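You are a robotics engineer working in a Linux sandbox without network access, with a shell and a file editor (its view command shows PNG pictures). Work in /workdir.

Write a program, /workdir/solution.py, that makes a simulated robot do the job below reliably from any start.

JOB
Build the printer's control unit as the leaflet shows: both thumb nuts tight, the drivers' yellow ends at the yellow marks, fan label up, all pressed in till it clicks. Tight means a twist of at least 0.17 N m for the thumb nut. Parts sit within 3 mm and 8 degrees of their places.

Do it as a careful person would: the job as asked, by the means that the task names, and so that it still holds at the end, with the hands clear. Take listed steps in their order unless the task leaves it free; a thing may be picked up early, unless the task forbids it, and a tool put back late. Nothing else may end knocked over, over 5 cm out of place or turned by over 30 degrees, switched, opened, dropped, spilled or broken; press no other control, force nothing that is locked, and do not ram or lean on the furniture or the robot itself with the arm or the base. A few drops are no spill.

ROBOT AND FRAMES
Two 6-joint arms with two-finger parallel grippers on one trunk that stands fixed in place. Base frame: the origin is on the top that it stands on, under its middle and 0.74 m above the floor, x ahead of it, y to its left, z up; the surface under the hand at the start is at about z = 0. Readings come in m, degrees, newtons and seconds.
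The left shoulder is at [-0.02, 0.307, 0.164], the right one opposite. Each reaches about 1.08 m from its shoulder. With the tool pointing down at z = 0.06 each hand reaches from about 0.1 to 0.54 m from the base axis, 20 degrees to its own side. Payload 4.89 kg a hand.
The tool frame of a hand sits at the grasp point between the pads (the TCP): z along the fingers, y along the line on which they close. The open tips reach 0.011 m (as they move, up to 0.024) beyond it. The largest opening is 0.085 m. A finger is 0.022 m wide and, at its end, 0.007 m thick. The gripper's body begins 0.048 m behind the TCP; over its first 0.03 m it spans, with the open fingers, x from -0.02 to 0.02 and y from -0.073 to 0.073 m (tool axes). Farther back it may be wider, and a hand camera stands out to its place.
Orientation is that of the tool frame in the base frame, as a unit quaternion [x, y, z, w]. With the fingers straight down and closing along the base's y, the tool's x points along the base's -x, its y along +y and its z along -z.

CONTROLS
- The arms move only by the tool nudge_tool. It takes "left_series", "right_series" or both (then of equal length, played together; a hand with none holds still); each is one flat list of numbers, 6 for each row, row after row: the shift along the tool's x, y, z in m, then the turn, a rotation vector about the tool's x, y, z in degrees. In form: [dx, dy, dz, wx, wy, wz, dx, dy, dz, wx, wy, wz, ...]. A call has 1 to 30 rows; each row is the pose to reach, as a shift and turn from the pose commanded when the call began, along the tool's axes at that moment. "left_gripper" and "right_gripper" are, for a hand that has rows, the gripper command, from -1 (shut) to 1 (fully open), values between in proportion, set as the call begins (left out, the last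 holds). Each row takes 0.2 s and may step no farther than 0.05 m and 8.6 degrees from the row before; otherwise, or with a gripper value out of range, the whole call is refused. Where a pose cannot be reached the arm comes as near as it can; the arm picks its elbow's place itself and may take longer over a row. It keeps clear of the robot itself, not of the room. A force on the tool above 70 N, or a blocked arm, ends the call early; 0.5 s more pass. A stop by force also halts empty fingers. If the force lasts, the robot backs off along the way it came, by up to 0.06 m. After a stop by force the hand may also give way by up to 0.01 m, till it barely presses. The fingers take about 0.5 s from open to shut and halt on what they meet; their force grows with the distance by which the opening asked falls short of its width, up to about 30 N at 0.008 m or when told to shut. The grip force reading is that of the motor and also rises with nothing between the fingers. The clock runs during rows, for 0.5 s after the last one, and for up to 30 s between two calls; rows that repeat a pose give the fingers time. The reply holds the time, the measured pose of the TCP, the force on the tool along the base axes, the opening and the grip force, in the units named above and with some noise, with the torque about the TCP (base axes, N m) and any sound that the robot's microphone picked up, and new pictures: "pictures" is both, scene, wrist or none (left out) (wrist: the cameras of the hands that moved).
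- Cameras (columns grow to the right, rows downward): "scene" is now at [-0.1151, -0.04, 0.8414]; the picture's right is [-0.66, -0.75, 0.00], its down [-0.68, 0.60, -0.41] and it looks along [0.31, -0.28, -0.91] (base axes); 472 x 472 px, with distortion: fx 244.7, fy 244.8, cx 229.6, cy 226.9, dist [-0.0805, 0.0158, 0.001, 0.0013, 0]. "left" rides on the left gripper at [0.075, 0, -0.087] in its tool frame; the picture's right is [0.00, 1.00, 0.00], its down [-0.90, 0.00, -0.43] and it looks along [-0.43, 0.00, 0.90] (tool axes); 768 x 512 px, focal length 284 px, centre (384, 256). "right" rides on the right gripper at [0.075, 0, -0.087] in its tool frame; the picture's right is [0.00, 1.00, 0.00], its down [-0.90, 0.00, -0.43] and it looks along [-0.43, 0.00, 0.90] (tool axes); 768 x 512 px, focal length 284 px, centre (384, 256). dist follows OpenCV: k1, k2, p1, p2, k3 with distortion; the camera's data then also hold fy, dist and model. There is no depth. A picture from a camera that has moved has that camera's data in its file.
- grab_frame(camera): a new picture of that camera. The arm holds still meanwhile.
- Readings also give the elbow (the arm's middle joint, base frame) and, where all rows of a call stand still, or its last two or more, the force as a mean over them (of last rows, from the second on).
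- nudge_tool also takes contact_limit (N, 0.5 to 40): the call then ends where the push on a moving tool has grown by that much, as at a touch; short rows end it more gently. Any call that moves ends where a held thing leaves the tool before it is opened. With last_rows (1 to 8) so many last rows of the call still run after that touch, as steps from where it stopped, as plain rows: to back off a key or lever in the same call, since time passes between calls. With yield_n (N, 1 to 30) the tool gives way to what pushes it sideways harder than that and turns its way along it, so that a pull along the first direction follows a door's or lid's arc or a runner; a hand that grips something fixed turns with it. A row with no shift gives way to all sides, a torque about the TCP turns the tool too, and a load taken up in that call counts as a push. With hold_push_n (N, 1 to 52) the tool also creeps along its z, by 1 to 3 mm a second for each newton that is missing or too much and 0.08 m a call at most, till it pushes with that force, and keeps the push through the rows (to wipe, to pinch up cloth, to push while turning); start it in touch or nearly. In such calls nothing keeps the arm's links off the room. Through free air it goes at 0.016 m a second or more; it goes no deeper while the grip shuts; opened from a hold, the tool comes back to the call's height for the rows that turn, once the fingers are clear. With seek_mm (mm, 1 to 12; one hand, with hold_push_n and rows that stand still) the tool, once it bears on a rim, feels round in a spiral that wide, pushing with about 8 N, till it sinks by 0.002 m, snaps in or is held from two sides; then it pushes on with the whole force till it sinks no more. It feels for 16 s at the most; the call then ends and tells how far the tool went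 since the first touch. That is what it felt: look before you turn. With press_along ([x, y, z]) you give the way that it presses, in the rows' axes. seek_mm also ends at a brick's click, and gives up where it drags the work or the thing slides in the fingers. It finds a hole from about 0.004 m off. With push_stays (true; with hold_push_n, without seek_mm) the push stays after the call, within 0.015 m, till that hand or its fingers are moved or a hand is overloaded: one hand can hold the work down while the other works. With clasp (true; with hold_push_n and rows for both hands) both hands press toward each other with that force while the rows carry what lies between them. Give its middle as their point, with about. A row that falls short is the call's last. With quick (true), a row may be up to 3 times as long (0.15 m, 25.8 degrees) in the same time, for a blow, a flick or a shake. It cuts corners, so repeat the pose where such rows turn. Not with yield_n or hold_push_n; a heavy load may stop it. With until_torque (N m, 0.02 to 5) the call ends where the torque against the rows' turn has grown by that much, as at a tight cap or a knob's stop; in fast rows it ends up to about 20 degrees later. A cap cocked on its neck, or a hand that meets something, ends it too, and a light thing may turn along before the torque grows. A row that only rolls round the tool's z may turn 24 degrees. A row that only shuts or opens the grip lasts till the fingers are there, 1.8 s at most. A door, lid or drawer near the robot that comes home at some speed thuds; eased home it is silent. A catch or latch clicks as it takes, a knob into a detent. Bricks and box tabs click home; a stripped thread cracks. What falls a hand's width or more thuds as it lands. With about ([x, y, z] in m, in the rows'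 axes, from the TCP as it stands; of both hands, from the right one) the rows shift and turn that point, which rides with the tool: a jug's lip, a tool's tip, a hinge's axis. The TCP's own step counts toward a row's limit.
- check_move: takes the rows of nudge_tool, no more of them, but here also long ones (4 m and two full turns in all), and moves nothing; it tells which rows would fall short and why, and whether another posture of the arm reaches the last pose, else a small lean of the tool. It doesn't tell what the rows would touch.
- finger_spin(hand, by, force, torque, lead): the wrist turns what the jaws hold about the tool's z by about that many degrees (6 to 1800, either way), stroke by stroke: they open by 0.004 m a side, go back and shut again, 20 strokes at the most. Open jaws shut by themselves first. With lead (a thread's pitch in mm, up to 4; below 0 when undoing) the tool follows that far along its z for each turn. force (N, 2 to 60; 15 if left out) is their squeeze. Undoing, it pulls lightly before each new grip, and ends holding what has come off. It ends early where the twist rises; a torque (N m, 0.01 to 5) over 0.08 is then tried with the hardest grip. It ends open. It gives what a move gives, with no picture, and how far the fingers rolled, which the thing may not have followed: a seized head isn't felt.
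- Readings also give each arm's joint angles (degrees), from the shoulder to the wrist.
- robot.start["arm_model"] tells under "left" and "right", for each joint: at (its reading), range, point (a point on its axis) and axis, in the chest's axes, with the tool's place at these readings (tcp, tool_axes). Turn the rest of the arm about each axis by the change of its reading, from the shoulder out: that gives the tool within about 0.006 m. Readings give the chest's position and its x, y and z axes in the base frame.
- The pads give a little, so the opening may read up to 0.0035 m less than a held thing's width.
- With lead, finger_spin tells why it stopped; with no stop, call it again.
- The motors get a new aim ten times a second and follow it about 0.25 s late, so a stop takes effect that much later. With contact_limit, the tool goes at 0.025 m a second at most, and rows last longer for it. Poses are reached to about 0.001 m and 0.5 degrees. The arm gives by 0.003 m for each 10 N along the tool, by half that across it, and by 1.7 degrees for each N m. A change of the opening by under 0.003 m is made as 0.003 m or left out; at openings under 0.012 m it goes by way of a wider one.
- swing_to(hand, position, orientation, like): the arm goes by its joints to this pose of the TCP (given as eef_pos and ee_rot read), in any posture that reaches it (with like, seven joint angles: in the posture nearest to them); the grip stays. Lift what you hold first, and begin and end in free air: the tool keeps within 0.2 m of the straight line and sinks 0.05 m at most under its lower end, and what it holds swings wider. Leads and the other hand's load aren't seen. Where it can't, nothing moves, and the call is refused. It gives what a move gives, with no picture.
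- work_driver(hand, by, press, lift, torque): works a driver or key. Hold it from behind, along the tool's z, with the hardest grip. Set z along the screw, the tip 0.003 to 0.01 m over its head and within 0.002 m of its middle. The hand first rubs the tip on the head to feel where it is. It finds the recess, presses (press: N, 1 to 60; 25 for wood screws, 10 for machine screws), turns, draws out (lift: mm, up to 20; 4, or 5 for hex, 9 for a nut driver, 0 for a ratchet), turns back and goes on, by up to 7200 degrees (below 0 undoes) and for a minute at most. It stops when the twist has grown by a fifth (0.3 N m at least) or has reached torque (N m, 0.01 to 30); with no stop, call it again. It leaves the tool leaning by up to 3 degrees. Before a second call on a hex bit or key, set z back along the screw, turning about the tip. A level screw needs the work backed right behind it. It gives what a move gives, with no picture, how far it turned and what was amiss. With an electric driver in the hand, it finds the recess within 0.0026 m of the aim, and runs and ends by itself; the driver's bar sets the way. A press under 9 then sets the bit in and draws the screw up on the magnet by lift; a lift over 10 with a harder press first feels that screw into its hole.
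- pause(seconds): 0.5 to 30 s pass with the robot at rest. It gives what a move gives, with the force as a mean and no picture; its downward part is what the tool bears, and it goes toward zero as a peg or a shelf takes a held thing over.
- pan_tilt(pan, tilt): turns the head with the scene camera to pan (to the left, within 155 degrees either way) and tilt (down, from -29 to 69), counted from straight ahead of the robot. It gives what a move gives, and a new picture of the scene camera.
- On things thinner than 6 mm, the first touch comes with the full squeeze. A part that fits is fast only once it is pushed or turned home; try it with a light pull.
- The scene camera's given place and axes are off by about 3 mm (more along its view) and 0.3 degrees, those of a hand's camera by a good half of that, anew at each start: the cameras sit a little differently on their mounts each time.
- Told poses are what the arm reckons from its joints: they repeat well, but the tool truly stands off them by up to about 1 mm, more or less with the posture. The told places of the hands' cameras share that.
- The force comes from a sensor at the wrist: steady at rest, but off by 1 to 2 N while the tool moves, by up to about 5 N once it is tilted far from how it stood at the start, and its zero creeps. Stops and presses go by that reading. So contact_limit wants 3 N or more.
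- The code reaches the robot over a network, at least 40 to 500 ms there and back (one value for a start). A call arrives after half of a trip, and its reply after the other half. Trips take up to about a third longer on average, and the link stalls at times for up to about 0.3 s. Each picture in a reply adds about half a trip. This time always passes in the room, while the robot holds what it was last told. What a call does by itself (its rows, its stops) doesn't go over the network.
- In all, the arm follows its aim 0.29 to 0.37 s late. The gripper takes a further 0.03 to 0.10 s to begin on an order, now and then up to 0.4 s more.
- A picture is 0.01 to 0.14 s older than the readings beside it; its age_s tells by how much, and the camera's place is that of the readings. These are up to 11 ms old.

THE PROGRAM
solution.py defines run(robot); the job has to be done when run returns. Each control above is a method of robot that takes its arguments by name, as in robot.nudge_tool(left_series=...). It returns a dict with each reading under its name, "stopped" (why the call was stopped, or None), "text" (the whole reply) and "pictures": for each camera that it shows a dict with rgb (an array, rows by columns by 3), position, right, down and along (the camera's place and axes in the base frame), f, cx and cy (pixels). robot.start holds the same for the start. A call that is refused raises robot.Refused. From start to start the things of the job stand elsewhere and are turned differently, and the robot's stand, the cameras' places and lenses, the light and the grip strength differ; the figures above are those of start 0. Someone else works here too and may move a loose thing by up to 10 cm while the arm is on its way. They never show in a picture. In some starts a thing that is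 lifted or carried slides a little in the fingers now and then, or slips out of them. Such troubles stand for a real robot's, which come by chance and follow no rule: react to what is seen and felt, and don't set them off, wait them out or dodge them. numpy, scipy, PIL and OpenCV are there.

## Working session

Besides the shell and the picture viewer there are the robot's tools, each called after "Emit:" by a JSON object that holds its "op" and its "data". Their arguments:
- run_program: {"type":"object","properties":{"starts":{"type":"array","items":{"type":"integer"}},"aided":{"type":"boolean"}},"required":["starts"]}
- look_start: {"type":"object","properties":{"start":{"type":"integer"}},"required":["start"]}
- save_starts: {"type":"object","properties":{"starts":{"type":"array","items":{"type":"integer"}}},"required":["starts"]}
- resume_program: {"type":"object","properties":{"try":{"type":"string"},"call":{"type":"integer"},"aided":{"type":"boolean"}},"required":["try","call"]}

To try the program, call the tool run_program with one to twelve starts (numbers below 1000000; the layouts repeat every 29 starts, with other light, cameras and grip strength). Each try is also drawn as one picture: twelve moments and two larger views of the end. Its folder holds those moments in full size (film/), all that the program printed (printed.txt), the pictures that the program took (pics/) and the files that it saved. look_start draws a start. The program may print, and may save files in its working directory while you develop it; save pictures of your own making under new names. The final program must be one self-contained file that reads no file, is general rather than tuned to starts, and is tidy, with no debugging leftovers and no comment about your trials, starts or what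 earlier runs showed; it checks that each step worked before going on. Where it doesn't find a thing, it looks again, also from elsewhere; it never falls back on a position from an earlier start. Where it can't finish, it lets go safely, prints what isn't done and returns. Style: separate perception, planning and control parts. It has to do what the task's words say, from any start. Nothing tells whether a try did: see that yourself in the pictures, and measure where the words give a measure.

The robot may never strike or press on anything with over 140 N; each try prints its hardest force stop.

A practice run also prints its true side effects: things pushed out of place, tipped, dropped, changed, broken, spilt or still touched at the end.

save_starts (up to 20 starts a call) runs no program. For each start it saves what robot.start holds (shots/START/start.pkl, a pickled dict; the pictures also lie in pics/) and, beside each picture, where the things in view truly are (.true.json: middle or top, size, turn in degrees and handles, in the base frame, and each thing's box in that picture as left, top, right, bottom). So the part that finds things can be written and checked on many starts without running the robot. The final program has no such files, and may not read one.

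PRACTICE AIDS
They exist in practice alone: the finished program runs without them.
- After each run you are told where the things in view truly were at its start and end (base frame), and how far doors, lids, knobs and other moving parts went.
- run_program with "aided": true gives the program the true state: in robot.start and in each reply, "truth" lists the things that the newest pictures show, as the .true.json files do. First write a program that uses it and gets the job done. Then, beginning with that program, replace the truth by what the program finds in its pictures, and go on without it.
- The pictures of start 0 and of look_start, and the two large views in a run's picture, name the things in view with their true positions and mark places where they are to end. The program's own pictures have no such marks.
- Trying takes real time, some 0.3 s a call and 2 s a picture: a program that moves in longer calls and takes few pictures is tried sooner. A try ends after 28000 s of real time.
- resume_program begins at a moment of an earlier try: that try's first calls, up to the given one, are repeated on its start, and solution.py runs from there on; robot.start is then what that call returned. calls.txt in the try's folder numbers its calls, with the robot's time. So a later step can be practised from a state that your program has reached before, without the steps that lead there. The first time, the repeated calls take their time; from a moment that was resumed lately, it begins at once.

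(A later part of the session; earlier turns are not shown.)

Emit:
{"op": "run_program", "data": {"starts": [116,117,118,119,121,122,123,125], "aided": true}}

```text
start 116: the program ran to its end; ended at 1508 s after 440 calls; force stops 0; side effects: none; picture: runs/015_start116/film.png
truly, at the start (base frame, m): controller chassis middle [0.31, -0.488, 0.02], turned -90.0 degrees; control board middle [0.102, -0.225, 0.014], turned -144.0 degrees; stepper driver middle [0.164, -0.6, 0.007], turned 54.0 degrees; stepper driver middle [0.09, -0.649, 0.007], turned 177.0 degrees; stepper driver middle [0.233, -0.733, 0.007], turned -40.0 degrees; stepper driver middle [0.395, -0.727, 0.007], turned -109.0 degrees; stepper driver middle [0.344, -0.743, 0.007], turned -22.0 degrees; terminal block middle [0.393, -0.678, 0.007], turned 54.0 degrees; terminal block middle [0.464, -0.522, 0.007], turned 139.0 degrees; terminal block middle [0.402, -0.795, 0.007], turned -58.0 degrees; blade fuse middle [0.431, -0.474, 0.003], turned 175.0 degrees; blade fuse middle [0.628, -0.14, 0.003], turned 82.0 degrees; relay middle [0.425, 0.007, 0.008], turned 138.0 degrees; radio module middle [0.481, -0.183, 0.009], turned -45.0 degrees; thumb nut middle [0.502, -0.359, 0.009], turned -114.0 degrees; thumb nut middle [0.448, -0.303, 0.009], turned -28.0 degrees
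truly, at the end (base frame, m): controller chassis middle [0.309, -0.487, 0.02], turned -90.0 degrees; control board middle [0.309, -0.438, 0.028], turned -90.0 degrees; stepper driver middle [0.339, -0.462, 0.032], turned -89.0 degrees; stepper driver middle [0.145, -0.603, 0.012], turned -88.0 degrees; blade fuse middle [0.628, -0.14, 0.003], turned 82.0 degrees; relay middle [0.425, 0.007, 0.008], turned 138.0 degrees; radio module middle [0.481, -0.183, 0.009], turned -45.0 degrees; thumb nut middle [0.266, -0.359, 0.025], turned -174.0 degrees; winder base middle [0.318, 0.361, 0.041], turned -90.0 degrees; planet gear middle [0.353, 0.226, 0.01], turned -90.0 degrees; pin cap middle [0.428, 0.216, 0.006], turned 90.0 degrees; sun gear middle [0.278, 0.236, 0.01], turned -81.0 degrees; spool winder leaflet middle [0.642, 0.361, 0.133], turned -90.0 degrees; planet gear middle [0.361, 0.156, 0.01], turned -79.0 degrees; pin cap middle [0.428, 0.156, 0.006], turned 90.0 degrees; bronze bush middle [0.268, 0.171, 0.01], turned -90.0 degrees
driver: the driver has slid too far in the fingers
driver: the driver has slid too far in the fingers
driver: the driver is not where it was
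driver: the driver is not where it was
driver: the driver is not where it was
driver: the driver does not go home
driver: the right hand met something
driver: the right hand met something
driver: the right hand met something
Not done: driver, driver, radio, relay, terminal block, terminal block, terminal block, red fuse, blue fuse, fan bridge, fan

start 117: the program ran to its end; ended at 675 s after 168 calls; force stops 0; side effects: none; picture: runs/015_start117/film.png
truly, at the start (base frame, m): controller chassis middle [0.269, -0.082, 0.02], turned 83.0 degrees; control board middle [0.181, 0.228, 0.014], turned -46.0 degrees; stepper driver middle [0.259, -0.309, 0.007], turned 11.0 degrees; terminal block middle [0.346, -0.331, 0.007], turned -153.0 degrees; terminal block middle [0.147, -0.134, 0.007], turned -85.0 degrees; terminal block middle [0.144, -0.235, 0.007], turned 144.0 degrees; blade fuse middle [0.436, -0.116, 0.003], turned 83.0 degrees; relay middle [0.323, 0.306, 0.008], turned -148.0 degrees; radio module middle [0.436, 0.198, 0.009], turned 42.0 degrees; thumb nut middle [0.445, -0.057, 0.009], turned 121.0 degrees; thumb nut middle [0.42, 0.011, 0.009], turned 34.0 degrees; fan bridge middle [0.512, -0.331, 0.026], turned 85.0 degrees; board fan middle [0.441, -0.208, 0.008], turned 55.0 degrees; control unit leaflet middle [0.595, -0.048, 0.133], turned -90.0 degrees; fuse stand middle [0.353, 0.131, 0.006], turned -90.0 degrees
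truly, at the end (base frame, m): controller chassis middle [0.27, -0.082, 0.02], turned 83.0 degrees; control board middle [0.264, -0.132, 0.028], turned 83.0 degrees; stepper driver middle [0.138, -0.321, 0.007], turned -110.0 degrees; stepper driver middle [0.092, -0.308, 0.007], turned 85.0 degrees; stepper driver middle [0.188, -0.397, 0.007], turned -54.0 degrees; stepper driver middle [0.259, -0.309, 0.007], turned 11.0 degrees; stepper driver middle [0.311, -0.431, 0.007], turned 39.0 degrees; terminal block middle [0.346, -0.331, 0.007], turned -153.0 degrees; terminal block middle [0.147, -0.134, 0.007], turned -85.0 degrees; terminal block middle [0.144, -0.235, 0.007], turned 144.0 degrees; blade fuse middle [0.317, 0.224, 0.003], turned -33.0 degrees; blade fuse middle [0.436, -0.116, 0.003], turned 83.0 degrees; relay middle [0.323, 0.306, 0.008], turned -148.0 degrees; radio module middle [0.436, 0.198, 0.009], turned 42.0 degrees; thumb nut middle [0.426, -0.042, 0.009], turned 121.0 degrees; thumb nut middle [0.297, -0.214, 0.025], turned 69.0 degrees
board: the left arm did not get there (stopped in row 5 (left hand): the held thing left the tool; the commanded pose is now the measured one)
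thumb nut: the chassis is not where it was
thumb nut: the chassis is not where it was
thumb nut: the chassis is not where it was
thumb nut: the chassis is not where it was
Not done: thumb nut, driver, driver, driver, driver, driver, radio, relay, terminal block, terminal block, terminal block, red fuse, blue fuse, fan bridge, fan

start 118: the program ran to its end; ended at 676 s after 132 calls; force stops 0; side effects: cu driver is still touched; picture: runs/015_start118/film.png
truly, at the start (base frame, m): controller chassis middle [0.308, -0.548, 0.02], turned -94.0 degrees; control board middle [0.189, -0.249, 0.014], turned 66.0 degrees; stepper driver middle [0.225, -0.77, 0.007], turned -111.0 degrees; stepper driver middle [0.228, -0.838, 0.007], turned -9.0 degrees; stepper driver middle [0.161, -0.769, 0.007], turned 34.0 degrees; stepper driver middle [0.327, -0.737, 0.007], turned -165.0 degrees; stepper driver middle [0.268, -0.746, 0.007], turned 173.0 degrees; terminal block middle [0.115, -0.724, 0.007], turned 111.0 degrees; terminal block middle [0.426, -0.609, 0.007], turned 147.0 degrees; terminal block middle [0.51, -0.887, 0.007], turned 21.0 degrees; blade fuse middle [0.08, -0.539, 0.003], turned 90.0 degrees; blade fuse middle [0.428, -0.465, 0.003], turned 99.0 degrees; relay middle [0.377, -0.241, 0.008], turned -116.0 degrees; radio module middle [0.336, -0.331, 0.009], turned 92.0 degrees; thumb nut middle [0.469, -0.501, 0.009], turned 162.0 degrees; thumb nut middle [0.487, -0.436, 0.009], turned 125.0 degrees
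truly, at the end (base frame, m): controller chassis middle [0.307, -0.547, 0.02], turned -93.0 degrees; control board middle [0.31, -0.498, 0.028], turned -93.0 degrees; stepper driver middle [0.352, -0.437, 0.037], turned -94.0 degrees; terminal block middle [0.426, -0.609, 0.007], turned 147.0 degrees; blade fuse middle [0.428, -0.465, 0.003], turned 99.0 degrees; relay middle [0.377, -0.241, 0.008], turned -116.0 degrees; radio module middle [0.336, -0.331, 0.009], turned 92.0 degrees; thumb nut middle [0.272, -0.417, 0.025], turned 34.0 degrees; thumb nut middle [0.348, -0.578, 0.025], turned -39.0 degrees; board fan middle [0.497, -0.611, 0.008], turned -96.0 degrees; fuse stand middle [0.403, -0.319, 0.006], turned -90.0 degrees; winder base middle [0.318, 0.261, 0.041], turned -90.0 degrees; control unit leaflet middle [0.645, -0.543, 0.133], turned -89.0 degrees; ring gear middle [0.288, 0.436, 0.017], turned -86.0 degrees; spool winder leaflet middle [0.642, 0.261, 0.133], turned -90.0 degrees; planet gear middle [0.353, 0.126, 0.01], turned -90.0 degrees
tr(self.robot, control)(**arguments))
    ~~~~~~~~~^^^^^^^^^^^^^^^^^^^^^^^^^^^^^^^^^^^^^^^^^^^
  File "solution.py", line 1701, in read
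    rotation = Rotation.from_quat(reply[self.name + '_ee_rot']).as_matrix()
                                  ~~~~~^^^^^^^^^^^^^^^^^^^^^^^
KeyError: 'right_ee_rot'

start 119: the program ran to its end; ended at 955 s after 190 calls; force stops 0; side effects: none; picture: runs/015_start119/film.png
truly, at the start (base frame, m): controller chassis middle [0.327, -0.132, 0.02], turned -92.0 degrees; control board middle [0.22, 0.215, 0.014], turned 132.0 degrees; stepper driver middle [0.234, -0.341, 0.007], turned -5.0 degrees; stepper driver middle [0.343, -0.348, 0.007], turned -94.0 degrees; stepper driver middle [0.371, -0.386, 0.012], turned -113.0 degrees; terminal block middle [0.291, -0.342, 0.007], turned 92.0 degrees; terminal block middle [0.342, -0.471, 0.007], turned 67.0 degrees; terminal block middle [0.433, -0.461, 0.007], turned 39.0 degrees; blade fuse middle [0.455, -0.245, 0.003], turned 110.0 degrees; relay middle [0.274, 0.086, 0.008], turned -128.0 degrees; radio module middle [0.16, -0.068, 0.009], turned 68.0 degrees; thumb nut middle [0.501, -0.106, 0.009], turned 21.0 degrees; thumb nut middle [0.507, 0.1, 0.009], turned 140.0 degrees; fan bridge middle [0.527, -0.407, 0.026], turned 163.0 degrees; board fan middle [0.464, -0.175, 0.008], turned -81.0 degrees; control unit leaflet middle [0.647, -0.1, 0.133], turned -91.0 degrees
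truly, at the end (base frame, m): controller chassis middle [0.326, -0.132, 0.02], turned -91.0 degrees; control board middle [0.328, -0.083, 0.028], turned -91.0 degrees; stepper driver middle [0.186, -0.346, 0.012], turned -113.0 degrees; stepper driver middle [0.167, -0.253, 0.012], turned 119.0 degrees; stepper driver middle [0.455, -0.325, 0.012], turned -121.0 degrees; stepper driver middle [0.371, -0.386, 0.012], turned -113.0 degrees; terminal block middle [0.291, -0.342, 0.007], turned 92.0 degrees; terminal block middle [0.342, -0.471, 0.007], turned 67.0 degrees; terminal block middle [0.433, -0.461, 0.007], turned 39.0 degrees; blade fuse middle [0.455, -0.245, 0.003], turned 110.0 degrees; radio module middle [0.16, -0.068, 0.009], turned 68.0 degrees; thumb nut middle [0.369, -0.161, 0.025], turned -112.0 degrees; fan bridge middle [0.527, -0.407, 0.026], turned 163.0 degrees; board fan middle [0.464, -0.175, 0.008], turned -81.0 degrees; control unit leaflet middle [0.647, -0.1, 0.133], turned -91.0 degrees
driver: the driver is not where it was
driver: the driver is not where it was
driver: the driver is not where it was
driver: the driver is not where it was
Not done: driver, driver, driver, driver, driver, radio, relay, terminal block, terminal block, terminal block, red fuse, blue fuse, fan bridge, fan

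start 121: the program ran to its end; ended at 401 s after 117 calls; force stops 0; side effects: none; picture: runs/015_start121/film.png
truly, at the start (base frame, m): controller chassis middle [0.273, -0.094, 0.02], turned -90.0 degrees; control board middle [0.131, 0.222, 0.014], turned -104.0 degrees; stepper driver middle [0.129, -0.262, 0.007], turned 3.0 degrees; stepper driver middle [0.16, -0.204, 0.007], turned 148.0 degrees; stepper driver middle [0.188, -0.39, 0.007], turned 94.0 degrees; stepper driver middle [0.282, -0.306, 0.007], turned 136.0 degrees; stepper driver middle [0.228, -0.347, 0.007], turned -170.0 degrees; terminal block middle [0.177, -0.296, 0.007], turned 18.0 degrees; terminal block middle [0.12, -0.14, 0.007], turned 32.0 degrees; terminal block middle [0.404, -0.253, 0.007], turned -175.0 degrees; blade fuse middle [0.159, -0.078, 0.003], turned -131.0 degrees; blade fuse middle [0.33, 0.247, 0.003], turned -95.0 degrees; relay middle [0.143, 0.043, 0.008], turned 72.0 degrees; radio module middle [0.445, 0.242, 0.009], turned 131.0 degrees; thumb nut middle [0.39, -0.063, 0.009], turned -42.0 degrees; thumb nut middle [0.432, 0.034, 0.009], turned -109.0 degrees
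truly, at the end (base frame, m): controller chassis middle [0.273, -0.094, 0.02], turned -90.0 degrees; control board middle [0.273, -0.044, 0.028], turned -90.0 degrees; stepper driver middle [0.129, -0.262, 0.007], turned 3.0 degrees; stepper driver middle [0.16, -0.204, 0.007], turned 148.0 degrees; stepper driver middle [0.188, -0.39, 0.007], turned 94.0 degrees; stepper driver middle [0.282, -0.306, 0.007], turned 136.0 degrees; stepper driver middle [0.228, -0.347, 0.007], turned -170.0 degrees; terminal block middle [0.177, -0.296, 0.007], turned 18.0 degrees; terminal block middle [0.12, -0.14, 0.007], turned 32.0 degrees; terminal block middle [0.404, -0.253, 0.007], turned -175.0 degrees; blade fuse middle [0.159, -0.078, 0.003], turned -131.0 degrees; blade fuse middle [0.33, 0.247, 0.003], turned -95.0 degrees; relay middle [0.143, 0.043, 0.008], turned 72.0 degrees; radio module middle [0.445, 0.242, 0.009], turned 131.0 degrees; thumb nut middle [0.262, 0.03, 0.027], turned 53.0 degrees; thumb nut middle [0.396, 0.012, 0.009], turned -9.0 degrees
thumb nut: the left arm did not get there (stopped in row 4 (left hand): the held thing left the tool; the commanded pose is now the measured one)
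thumb nut: the left hand met something
thumb nut: the right arm did not get there (stopped in row 11 (right hand): the held thing left the tool; the commanded pose is now the measured one)
thumb nut: the thumb nut is not where it was
Not done: thumb nut, thumb nut, driver, driver, driver, driver, driver, radio, relay, terminal block, terminal block, terminal block, red fuse, blue fuse, fan bridge, fan

start 122: the program ran to its end; ended at 1174 s after 306 calls; force stops 0; side effects: none; picture: runs/015_start122/film.png
truly, at the start (base frame, m): controller chassis middle [0.323, -0.444, 0.02], turned -90.0 degrees; control board middle [0.118, -0.219, 0.014], turned 56.0 degrees; stepper driver middle [0.109, -0.599, 0.007], turned -78.0 degrees; stepper driver middle [0.211, -0.712, 0.007], turned 2.0 degrees; stepper driver middle [0.374, -0.713, 0.007], turned 23.0 degrees; stepper driver middle [0.326, -0.668, 0.007], turned -130.0 degrees; stepper driver middle [0.371, -0.785, 0.007], turned 138.0 degrees; terminal block middle [0.48, -0.773, 0.007], turned 92.0 degrees; terminal block middle [0.158, -0.766, 0.007], turned 169.0 degrees; terminal block middle [0.546, -0.734, 0.007], turned -82.0 degrees; blade fuse middle [0.28, -0.248, 0.003], turned -103.0 degrees; blade fuse middle [0.474, -0.213, 0.003], turned 49.0 degrees; relay middle [0.48, -0.165, 0.008], turned 28.0 degrees; radio module middle [0.294, -0.146, 0.009], turned 167.0 degrees; thumb nut middle [0.458, -0.35, 0.009], turned 113.0 degrees; thumb nut middle [0.507, -0.347, 0.009], turned 144.0 degrees
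truly, at the end (base frame, m): controller chassis middle [0.321, -0.443, 0.02], turned -89.0 degrees; control board middle [0.32, -0.393, 0.028], turned -89.0 degrees; stepper driver middle [0.351, -0.417, 0.032], turned -89.0 degrees; stepper driver middle [0.351, -0.388, 0.03], turned -89.0 degrees; stepper driver middle [0.334, -0.685, 0.012], turned 3.0 degrees; terminal block middle [0.48, -0.773, 0.007], turned 92.0 degrees; terminal block middle [0.158, -0.766, 0.007], turned 169.0 degrees; terminal block middle [0.546, -0.734, 0.007], turned -82.0 degrees; blade fuse middle [0.474, -0.213, 0.003], turned 49.0 degrees; relay middle [0.48, -0.165, 0.008], turned 28.0 degrees; radio module middle [0.294, -0.146, 0.009], turned 167.0 degrees; thumb nut middle [0.275, -0.315, 0.025], turned -9.0 degrees; thumb nut middle [0.364, -0.47, 0.025], turned -53.0 degrees; fan bridge middle [0.484, -0.58, 0.026], turned 21.0 degrees; board fan middle [0.455, -0.454, 0.008], turned 68.0 degrees; winder base middle [0.318, 0.361, 0.041], turned -90.0 degrees
driver: the driver has slid too far in the fingers
driver: the driver does not go home
driver: the right hand met something
driver: the right hand met something
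Not done: driver, driver, radio, relay, terminal block, terminal block, terminal block, red fuse, blue fuse, fan bridge, fan

start 123: the program ran to its end; ended at 280 s after 61 calls; force stops 0; side effects: none; picture: runs/015_start123/film.png
truly, at the start (base frame, m): controller chassis middle [0.266, -0.09, 0.02], turned -90.0 degrees; control board middle [0.053, 0.194, 0.014], turned 43.0 degrees; stepper driver middle [0.16, -0.244, 0.007], turned -93.0 degrees; stepper driver middle [0.095, -0.229, 0.007], turned -146.0 degrees; stepper driver middle [0.329, -0.351, 0.007], turned -164.0 degrees; stepper driver middle [0.281, -0.298, 0.012], turned -85.0 degrees; stepper driver middle [0.156, -0.294, 0.007], turned -64.0 degrees; terminal block middle [0.326, -0.295, 0.007], turned 127.0 degrees; terminal block middle [0.121, -0.144, 0.007], turned -54.0 degrees; blade fuse middle [0.231, 0.283, 0.003], turned 80.0 degrees; blade fuse middle [0.129, -0.064, 0.003], turned -166.0 degrees; relay middle [0.425, 0.179, 0.008], turned 54.0 degrees; radio module middle [0.26, 0.206, 0.009], turned 96.0 degrees; thumb nut middle [0.45, 0.025, 0.009], turned 93.0 degrees; thumb nut middle [0.399, 0.054, 0.009], turned -75.0 degrees; fan bridge middle [0.406, -0.355, 0.026], turned 178.0 degrees
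truly, at the end (base frame, m): controller chassis middle [0.266, -0.09, 0.02], turned -90.0 degrees; control board middle [-0.005, 0.142, 0.014], turned 43.0 degrees; stepper driver middle [0.16, -0.244, 0.007], turned -93.0 degrees; stepper driver middle [0.095, -0.229, 0.007], turned -146.0 degrees; stepper driver middle [0.329, -0.351, 0.007], turned -164.0 degrees; stepper driver middle [0.281, -0.298, 0.012], turned -85.0 degrees; stepper driver middle [0.156, -0.294, 0.007], turned -64.0 degrees; terminal block middle [0.207, -0.353, 0.007], turned -166.0 degrees; terminal block middle [0.326, -0.295, 0.007], turned 127.0 degrees; terminal block middle [0.121, -0.144, 0.007], turned -54.0 degrees; blade fuse middle [0.231, 0.283, 0.003], turned 80.0 degrees; blade fuse middle [0.129, -0.064, 0.003], turned -166.0 degrees; relay middle [0.425, 0.179, 0.008], turned 54.0 degrees; radio module middle [0.26, 0.206, 0.009], turned 96.0 degrees; thumb nut middle [0.45, 0.025, 0.009], turned 93.0 degrees; thumb nut middle [0.399, 0.054, 0.009], turned -75.0 degrees
board: the board is not where it was
board: no board is in sight and within reach
board: no board is in sight and within reach
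board: no board is in sight and within reach
Not done: board, thumb nut, thumb nut, driver, driver, driver, driver, driver, radio, relay, terminal block, terminal block, terminal block, red fuse, blue fuse, fan bridge, fan

start 125: the program ran to its end; ended at 306 s after 98 calls; force stops 0; side effects: cu nut is still touched; picture: runs/015_start125/film.png
truly, at the start (base frame, m): controller chassis middle [0.329, -0.432, 0.02], turned -91.0 degrees; control board middle [0.187, -0.162, 0.014], turned 114.0 degrees; stepper driver middle [0.207, -0.638, 0.007], turned 166.0 degrees; stepper driver middle [0.127, -0.558, 0.012], turned -96.0 degrees; stepper driver middle [0.151, -0.709, 0.007], turned -100.0 degrees; stepper driver middle [0.329, -0.628, 0.007], turned -116.0 degrees; stepper driver middle [0.337, -0.741, 0.007], turned -156.0 degrees; terminal block middle [0.212, -0.683, 0.007], turned -111.0 degrees; terminal block middle [0.339, -0.811, 0.007], turned 177.0 degrees; terminal block middle [0.181, -0.457, 0.007], turned 106.0 degrees; blade fuse middle [0.197, -0.331, 0.003], turned -72.0 degrees; blade fuse middle [0.488, -0.189, 0.003], turned 92.0 degrees; relay middle [0.44, -0.305, 0.008], turned 78.0 degrees; radio module middle [0.472, -0.357, 0.009], turned 92.0 degrees; thumb nut middle [0.451, -0.418, 0.009], turned 109.0 degrees; thumb nut middle [0.471, -0.234, 0.009], turned -22.0 degrees
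truly, at the end (base frame, m): controller chassis middle [0.328, -0.432, 0.02], turned -91.0 degrees; control board middle [0.329, -0.383, 0.028], turned -91.0 degrees; stepper driver middle [0.127, -0.558, 0.012], turned -96.0 degrees; terminal block middle [0.181, -0.457, 0.007], turned 106.0 degrees; blade fuse middle [0.197, -0.331, 0.003], turned -72.0 degrees; blade fuse middle [0.488, -0.189, 0.003], turned 92.0 degrees; radio module middle [0.472, -0.357, 0.009], turned 92.0 degrees; thumb nut middle [0.288, -0.304, 0.033], turned 51.0 degrees; thumb nut middle [0.471, -0.234, 0.009], turned -22.0 degrees; fan bridge middle [0.543, -0.728, 0.026], turned -17.0 degrees; fuse stand middle [0.403, -0.219, 0.006], turned -90.0 degrees; winder base middle [0.318, 0.361, 0.041], turned -90.0 degrees; planet gear middle [0.353, 0.226, 0.01], turned -90.0 degrees; pin cap middle [0.428, 0.216, 0.006], turned 90.0 degrees; sun gear middle [0.278, 0.236, 0.01], turned -81.0 degrees; spool winder leaflet middle [0.642, 0.361, 0.133], turned -90.0 degrees
thumb nut: the right hand met something
tr(self.robot, control)(**arguments))
    ~~~~~~~~~^^^^^^^^^^^^^^^^^^^^^^^^^^^^^^^^^^^^^^^^^^^
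  File "solution.py", line 1701, in read
    rotation = Rotation.from_quat(reply[self.name + '_ee_rot']).as_matrix()
                                  ~~~~~^^^^^^^^^^^^^^^^^^^^^^^
KeyError: 'right_ee_rot'
```

```bash
cd /workdir; ls runs | tail -12; wc -l src/*; ls runs/015_start116 | head -30; cat dev/lg.sh
```

```text
013_start25
013_start26
013_start27
013_start28
015_start116
015_start117
015_start118
015_start119
015_start121
015_start122
015_start123
015_start125
   140 src/10_geometry.py
   393 src/20_models.py
   236 src/30_fit.py
    25 src/32_camera.py
   174 src/34_colour.py
   139 src/38_survey.py
   132 src/40_scene.py
   414 src/50_planning.py
   164 src/60_control.py
   236 src/70_skills.py
   111 src/80_job.py
  2164 total
T0012_001_unit.jpg
T0014_002_see.jpg
T0019_003_hand.jpg
T0019_004_unit.jpg
T0020_005_hand.jpg
T0020_006_unit.jpg
T0027_007_see.jpg
T0029_008_see.jpg
T0034_009_hand.jpg
T0034_010_unit.jpg
T0035_011_hand.jpg
T0035_012_unit.jpg
T0049_013_see.jpg
T0051_014_see.jpg
T0056_015_hand.jpg
T0056_016_unit.jpg
T0057_017_hand.jpg
T0057_018_unit.jpg
T0068_019_see.jpg
T0069_020_see.jpg
T0074_021_hand.jpg
T0080_022_see.jpg
T0085_023_hand.jpg
T0085_024_unit.jpg
T0086_025_hand.jpg
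T0086_026_unit.jpg
T0087_027_hand.jpg
T0106_028_unit.jpg
T0107_029_see.jpg
T0108_030_see.jpg
#!/bin/bash
grep -v '^  File\|^    \|^Traceback\|^<run_path\|^$\|\] unit True\|\] rose [a-z]* joints allow[^|]*$' /workdir/runs/$1/log.txt | sed 's/stopped in row \([0-9]*\) ([a-z]* hand): the force on the tool changed.*/TOUCH/; s/[a-z]* joints allow a turn about the tool.s z of: \[[^]]*\] *|* *//; s/  */ /g; s/\[ /[/g; s/ \]/]/g' | cut -c1-${2:-200}
```

```bash
cd /workdir; cat src/60_control.py src/70_skills.py
```

```text
# =============================================================================
# Control: moving the arms and reading their sensors
# =============================================================================

class Trouble(Exception):
    """A step didn't go as planned."""


def between(a, b, share):
    rotation = Rotation.from_rotvec(share * Rotation.from_matrix(a[:3, :3].T @ b[:3, :3]).as_rotvec())
    return pose(a[:3, 3] + share * (b[:3, 3] - a[:3, 3]), a[:3, :3] @ rotation.as_matrix())


def paced(path, stride, swing=5 * DEG, eased=False):
    """Poses along a path (without its first one) that lie at most a stride and a swing apart."""
    marks = np.cumsum([0] + [max(distance(a, b) / stride, angle_between(a, b) / swing) + 1e-9
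                             for a, b in zip(path, path[1:])])
    count = int(marks[-1] * (1.34 if eased else 1)) + 1
    shares = np.arange(1, count + 1) / count
    if eased:
        shares = np.interp(shares, (0, 0.25, 0.75, 1), (0, 1 / 6, 5 / 6, 1))
    places = np.interp(shares * marks[-1], marks, np.arange(len(path)))
    firsts = np.minimum(places.astype(int), len(path) - 2)
    return [between(path[i], path[i + 1], place - i) for i, place in zip(firsts, places)]


def at_height(frame, z):
    return shifted(frame, UP * (z - frame[2, 3]))


class Arm:
    """One arm with its gripper and hand camera. `tool` is the measured pose, `aim` the commanded one."""
    PARKED = {'left': (-8, -25, 115, 90, 90, 0), 'right': (-145, -10, 112, 102, 90, -60)}
    GIVE = np.array([0.15, 0.15, 0.3]) * MM  # for each newton along the tool's axes

    def __init__(self, robot, name):
        self.robot, self.name, self.other = robot, name, None
        self.chain = Chain(name, robot.start)
        self.park_joints = np.array(self.PARKED[name]) * DEG
        self.park_pose, self.parked = self.chain.tool(self.park_joints), np.vstack(self.chain.spheres(self.park_joints))
        self.read(robot.start)
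        self.aim, self.clicked = self.tool, False
        self.camera = HandCamera(Picture.from_reply(robot.start['pictures'][name]), self.tool, self.gap)

    def read(self, reply):
        rotation = Rotation.from_quat(reply[self.name + '_ee_rot']).as_matrix()
        self.tool = pose(reply[self.name + '_eef_pos'], rotation)
        self.joints = np.delete(reply[self.name + '_joint angles'], 2) * DEG
        self.gap = reply[self.name + '_finger_gap']
        self.force = np.array(reply[self.name + '_ft_force'])
        self.reply = reply

    def call(self, control, **arguments):
        try:
            self.read(getattr(self.robot, control)(**arguments))
        except self.robot.Refused as refusal:
            raise Trouble(f'{control} was refused: {refusal}') from refusal
        self.clicked |= bool(re.search('heard:.*(snap|click)', self.reply['text']))

    def spheres(self):
        return np.vstack(self.chain.spheres(self.joints))

    def is_parked(self):
        return np.abs(self.joints - self.park_joints).max() < 5 * DEG

    def picture(self):
        """The newest picture of the hand camera; it is taken now unless the last move brought one."""
        if self.name not in self.reply['pictures']:
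            self.call('grab_frame', camera=self.name)
        spheres = np.vstack([*self.chain.spheres(self.joints)[:3], self.other.spheres()])
        picture = Picture.from_reply(self.reply['pictures'][self.name])
        return self.camera.corrected(picture, self.tool, self.gap, spheres + (0, 0, 0, 9 * MM))

    def follow(self, tools, gap=None, look=False, pressing=False, **options):
        """Send the tool through these poses; False if a contact limit ended that early."""
        if gap is not None:
            options[self.name + '_gripper'] = float(np.clip(2 * gap / FULL_GAP - 1, -1, 1))
        while tools:
            moves = [inverse(self.aim) @ tool for tool in tools[:30]]
            moves = list(itertools.takewhile(lambda move: angle_between(move, np.eye(4)) < 160 * DEG, moves))
            rows = [(*move[:3, 3], *Rotation.from_matrix(move[:3, :3]).as_rotvec(degrees=True)) for move in moves]
            goal, tools = tools[len(moves) - 1], tools[len(moves):]
            if look and not tools:
                options['pictures'] = 'wrist'
            self.call('nudge_tool', **{self.name + '_series': np.ravel(rows).tolist()}, **options)
            stopped, miss = self.reply['stopped'], distance(goal, self.tool)
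            arrived = miss < 2 * MM and angle_between(goal, self.tool) < 1 * DEG
            self.aim = self.tool if stopped else goal if pressing else between(goal, self.tool, 0.5 if arrived else 1)
            if stopped and 'contact_limit' in options:
                return False
            if stopped or miss > 20 * MM:
                raise Trouble(f'the {self.name} arm did not get there ({stopped})')
        return True

    def grip(self, gap):
        self.follow([self.aim], gap=gap)

    def line(self, goal, stride=10 * MM):
        self.follow(paced([self.aim, goal], stride))

    def creep(self, *path, look=False):
        """Go along a path slowly enough to stop at an obstacle."""
        if not self.follow(paced([self.aim, *path], 5 * MM) + [path[-1]], contact_limit=8, look=look):
            raise Trouble(f'the {self.name} hand met something')

    def reach(self, goal, look=False):
        """Go over a nearby goal and gently down to it."""
        top = max(self.aim[2, 3], goal[2, 3])
        self.creep(at_height(self.aim, top), at_height(goal, top), goal, look=look)

    def touch_down(self, z):
        """Sink till the hand or what it holds bears on something, to height z at most; tells whether it does."""
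        return not self.follow(paced([self.aim, at_height(self.aim, z)], 1.2 * MM), contact_limit=4)

    def press(self, forces):
        """Push down with these forces in turn till there is a click, and ease off."""
        for force in forces:
            if not self.clicked:
                axes = self.tool[:3, :3]
                goal = shifted(self.tool, -axes @ (self.GIVE * axes[2]) * force - UP * MM)
                self.follow(paced([self.aim, goal], 2 * MM) + [goal], pressing=True)
        self.line(self.tool, 4 * MM)

    def spin(self, torque, lead):
        """Screw on what is between the fingers; tells whether it came tight."""
        for _ in range(6):
            self.call('finger_spin', hand=self.name, by=1800, lead=lead / MM, torque=torque)
            self.aim = self.tool
            if self.reply['stopped']:
                break
        return 'rose to the torque' in str(self.reply['stopped'])

    def fly(self, legs, **options):
        """Go quickly along several paths in turn, with a short halt at the end of each."""
        tools, goal = [], legs[-1][-1]
        for leg in legs:
            if len(leg) > 2 or distance(*leg) > 1 * MM or angle_between(*leg) > 1 * DEG:
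                tools += paced(leg, 70 * MM, 16 * DEG, eased=True) + leg[-1:]
        self.follow(tools + [goal], quick=True, **options)
        if angle_between(goal, self.tool) > 4 * DEG:
            raise Trouble(f'the {self.name} arm did not turn as it should')

    def cross(self, goal, terrain, load=None, gap=None, look=False):
        points = hand_points(self.gap, load if gap is None else hand_points(gap))
        route = plan_route(self.chain, self.aim, goal, terrain, points, self.other.spheres())
        if route is None:
            raise Trouble(f'no way for the {self.name} arm')
        legs = [[self.aim, route[0]], route, [route[-1], goal]]
        if gap is not None and gap > self.gap + 3 * MM and distance(self.aim, route[0]) > 2 * MM:
            self.fly(legs[:1])
            legs = legs[1:]
        self.fly(legs, gap=gap, look=look)

    def travel(self, goal, terrain, load=None, gap=None, look=False):
        """Rise, cross over and come down at the goal, with the other arm out of the way.
        The load is points in the tool frame."""
        if not self.other.is_parked():
            self.other.cross(self.other.park_pose, terrain)
        self.cross(goal, terrain, load, gap, look)

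    def can_travel(self, goal, terrain):
        return plan_route(self.chain, self.aim, goal, terrain, hand_points(FULL_GAP), self.other.parked) is not None


# =============================================================================
# Control: looking, picking, placing and fastening
# =============================================================================

NUT_TORQUE, NUT_LEAD = 0.23, 0.8 * MM
PROBES = sorted(itertools.product(np.arange(-4, 5) * 0.7 * MM, np.arange(-2, 3) * 0.7 * MM),
                key=lambda offset: np.hypot(offset[0], 1.6 * offset[1]))[1:29]


class Hold:
    """A part in a hand; `frame` is its pose in the tool frame."""

    def __init__(self, arm, thing, grasp):
        self.arm, self.thing, self.kind, self.grasp, self.up = arm, thing, thing.kind, grasp, arm.tool[2, :3]
        miss = inverse(arm.tool) @ thing.frame @ grasp.frame
        centred = pose(miss[:3, 3] * (1, 0, 1), turn(1, np.arctan2(miss[0, 2], miss[0, 0])))
        self.frame = self.expected = centred @ inverse(grasp.frame)

    def points(self):
        return apply(self.frame, edge_points(self.kind.shape, 12 * MM))

    def tool_for(self, place, lift=0.0):
        return shifted(place, UP * lift) @ inverse(self.frame)

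    def height_over(self, place):
        return (self.arm.tool @ self.frame)[2, 3] - place[2, 3]

    def has_slid(self):
        return distance(self.frame, self.expected) > 2.5 * MM or angle_between(self.frame, self.expected) > 0.1 * DEG

    def check(self):
        width = self.grasp.width
        if not max(0 if self.grasp.rough else width - 3.5 * MM, 1 * MM) < self.arm.gap < width + 2.5 * MM:
            raise Trouble(f'the {self.kind.name} is not in the fingers as it should be')

    def look(self):
        """Measure how the part sits in the fingers; returns the picture without it."""
        picture = self.arm.picture()
        frame = fit_in_hand(self.kind, picture, self.arm.tool, self.expected, self.up)
        if frame is not None:
            self.frame = frame
        return picture.without(self.kind.shape, self.arm.tool @ self.frame)

    def carry(self, place, terrain):
        """Bring the part over a place and take a picture there."""
        over = terrain.lifted(self.tool_for(place), hand_points(self.arm.gap, self.points()))
        self.arm.travel(over, terrain, load=self.points(), look=True)

    def is_walled(self):
        """Whether the part resists a small shift sideways, as it does in its opening."""
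        arm, start, force = self.arm, self.arm.aim, self.arm.force
        arm.follow([start @ pose((0, 2 * MM, 0))] * 2, pressing=True)
        resistance = (arm.force - force) @ start[:3, 1]
        arm.line(start)
        return resistance < -2.5

    def is_in(self, seat):
        """Whether the part has got past the rim of its opening."""
        excess = self.height_over(seat) - self.kind.fit.catch
        return excess < 0 if abs(excess) > (4 if self.has_slid() else 0.8) * MM else self.is_walled()

    def feel_round(self):
        """Tap on the rim all round till the part sinks; tells whether it did."""
        arm, rim = self.arm, self.arm.tool
        across = rim[:3, 1]
        for x, y in PROBES:
            over = shifted(rim, x * np.cross(UP, across) + y * across + UP * MM)
            arm.follow([at_height(arm.aim, over[2, 3])] * 2 + [over] * 2
                       + paced([over, shifted(over, -UP * 3.2 * MM)], 1.7 * MM), pressing=True)
            self.check()
            if arm.tool[2, 3] < rim[2, 3] - 1.6 * MM:
                return True
        arm.line(shifted(rim, UP * 2 * MM))
        return False

    def feed(self, seat, short):
        """Lower the part into its opening, at most to `short` above its seat."""
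        for _ in range(3):
            self.arm.touch_down(self.tool_for(seat, short or -2.5 * MM)[2, 3])
            self.check()
            if self.is_in(seat):
                return True
            if not self.feel_round():
                break
        return False


class Cell:
    """Both arms at the table, with what is known of it."""
    SURVEY_OFFSETS = np.array([(0, 0, 0), (-35, 45, 0), (-15, -45, -20), (-55, 0, 20)]) * MM

    def __init__(self, robot):
        self.arms = left, right = Arm(robot, 'left'), Arm(robot, 'right')
        left.other, right.other = right, left
        self.scene = Scene([arm.chain.shoulder for arm in self.arms])
        self.offsets, self.hold = itertools.cycle(self.SURVEY_OFFSETS), None

    def survey(self):
        """Look the whole table over, each time from other places."""
        terrain, offset, pictures = self.scene.terrain(), next(self.offsets), []
        for name, tool in SURVEY_VIEWS:
            arm = next(arm for arm in self.arms if arm.name == name)
            view = terrain.lifted(shifted(tool, offset), hand_points(FULL_GAP))
            if arm.can_travel(view, terrain):
                arm.travel(view, terrain, gap=FULL_GAP, look=True)
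                pictures.append(arm.picture())
        if not self.scene.remap(pictures):
            raise Trouble('the chassis is not in sight')
        if not self.scene.unit.refit(self.look_at(self.scene.unit.seat(BOARD_ON_CHASSIS)[:3, 3], 0.2)):
            raise Trouble('the chassis is not where it seemed to be')

    def look_at(self, point, reach, avoid=None):
        terrain = self.scene.terrain()
        for arm, tool in itertools.islice(views_of(point, reach, self.arms, terrain, avoid), 12):
            if arm.can_travel(tool, terrain):
                arm.travel(tool, terrain, gap=FULL_GAP, look=True)
                return arm.picture()
        raise Trouble('no camera gets a view')

    def examine(self, thing):
        """Look closely at a thing, from a second side if in doubt; tells whether it is there."""
        colourings = []
        for _ in range(2):
            avoid = colourings[0].picture.eye[:3, 3] if colourings else None
            picture = self.look_at(thing.centre, 0.14 + 0.55 * thing.kind.shape.radius, avoid)
            colourings.append(self.scene.learn(picture))
            sighting = thing.relocate(colourings, 14 * MM, trust=0)
            if sighting.is_convincing or sighting.worth < 1:
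                break
        return sighting.is_convincing

    def things_like(self, kind):
        """The things of a kind: those that are known, then those that a close look confirms."""
        yield from reversed(self.scene.known(kind))
        for thing in self.scene.suspects(kind):
            if self.examine(thing):
                self.scene.add(thing)
                yield thing

    def pick(self, planner, transfer):
        """Take a part after a last look; False if it lies otherwise than was planned for."""
        thing, arm, grasp, terrain = planner.thing, transfer.arm, transfer.grasp, self.scene.terrain()
        planned, gap = thing.frame, grasp.width + 2 * SIDE_ROOM
        arm.travel(lookout(planned @ grasp.frame, terrain), terrain, gap=FULL_GAP, look=True)
        if not thing.relocate([self.scene.learn(arm.picture())], 8 * MM, trust=0.15).is_convincing:
            if not self.examine(thing):
                raise Trouble(f'the {thing.kind.name} is not where it was')
        tool = thing.frame @ grasp.frame
        if (distance(planned, thing.frame) > 15 * MM or angle_between(planned, thing.frame) > 20 * DEG
                or planned[2, :3] @ thing.frame[2, :3] < np.cos(3 * DEG) or planner.room(arm, tool, gap) < -1 * MM):
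            return False
        arm.travel(backed_off(tool, thing.kind), terrain, gap=gap)
        arm.creep(tool)
        arm.grip(0)
        hold = Hold(arm, thing, grasp)
        hold.check()
        self.hold = hold
        self.scene.loose.remove(thing)
        arm.line(shifted(arm.aim, UP * 20 * MM))
        hold.check()
        return True

    def let_go(self, room):
        arm, kind = self.hold.arm, self.hold.kind
        arm.grip(min(arm.gap + 2 * room, FULL_GAP))
        self.hold = None
        arm.line(backed_off(arm.aim, kind))

    def set_down(self, place):
        """Put the held part on the table."""
        hold = self.hold
        hold.carry(place, self.scene.terrain())
        self.scene.learn(hold.look())
        doubt = (6 if hold.has_slid() or hold.grasp.rough else 3) * MM
        hold.arm.reach(hold.tool_for(place, doubt))
        hold.arm.touch_down(hold.tool_for(place, -doubt)[2, 3])
        self.let_go(SIDE_ROOM)
        self.scene.loose.append(Thing(hold.kind, hold.kind.settled(place)))

    def insert(self, base, offset):
        """Bring the held part into an opening of the unit or the stand, by what the hand camera sees of
        both and then by touch. Returns how far the fingers have to keep it from going home."""
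        hold, arm, kind = self.hold, self.hold.arm, self.hold.kind
        hold.carry(base.seat(offset), self.scene.terrain())
        for height, again in ((9 * MM, True), (2.5 * MM, False), (2.5 * MM, False)):
            hold.check()
            if not base.refit(hold.look()):
                raise Trouble(f'the {base.kind.name} is not where it was')
            seat, terrain = base.seat(offset), self.scene.terrain()
            short = max(-terrain.room_at_work(hold.tool_for(seat), hold.grasp.width + 2 * RELEASE_ROOM), 0)
            if short > allowed_shortfall(kind) + 1.5 * MM or arm.chain.solve(hold.tool_for(seat)) is None:
                raise Trouble(f'the {kind.name} has slid too far in the fingers')
            short = min(short, allowed_shortfall(kind)) if short > 1 * MM else 0
            arm.reach(hold.tool_for(seat, kind.fit.travel + height + 2 * MM * hold.has_slid()), look=again)
            arm.clicked = False
            if not again and hold.feed(seat, short):
                return short
        raise Trouble(f'the {kind.name} does not go in')

    def bear_on(self, step):
        """Set the fingertips on a part in its seat. Returns the arm and how high the part stands over
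        its seat; None if the fingers meet nothing."""
        kind, seat, terrain = step.kind, self.scene.unit.seat(step.seat), self.scene.terrain()
        arms = sorted(self.arms, key=lambda arm: arm.is_parked())
        presses = TransferPlanner(arms, self.scene, Thing(kind, seat), [seat]).presses()
        arm, tool = next(((arm, tool) for arm, tool in presses if arm.can_travel(tool, terrain)), (None, None))
        if arm is None:
            raise Trouble(f'no hand gets on top of the {kind.name}')
        arm.travel(shifted(tool, UP * 25 * MM), terrain, gap=kind.fit.spread)
        arm.reach(shifted(tool, UP * (kind.fit.travel + 2 * MM)))
        return arm, tool if arm.touch_down(tool[2, 3] - 4 * MM) else None

    def put_aside(self):
        """Put the held part down in the open, turned as it was picked up."""
        hold, terrain = self.hold, self.scene.terrain()
        planner = TransferPlanner(self.arms, self.scene, hold.thing, [hold.thing.frame])
        places = itertools.islice(planner.open_places(hold.arm, hold.grasp), 20)
        hold.frame = hold.expected
        self.set_down(next((place for place in places if hold.arm.can_travel(hold.tool_for(place), terrain)),
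                           hold.thing.frame))

    def free_hands(self):
        """Put down what a hand holds, and lift the hands clear."""
        if self.hold and self.hold.arm.gap > 1 * MM:
            self.put_aside()
        self.hold = None
        for arm in self.arms:
            if arm.tool[2, 3] < 0.12:
                arm.grip(min(arm.gap + 2 * RELEASE_ROOM, FULL_GAP))
                arm.line(arm.aim @ pose((0, 0, -30 * MM)))
            clear = arm.aim.copy()
            clear[0, 3], clear[2, 3] = min(clear[0, 3], 0.55), max(clear[2, 3], 0.17)
            if distance(clear, arm.aim) > 5 * MM and arm.chain.solve(clear) is not None:
                arm.line(clear, 20 * MM)
```

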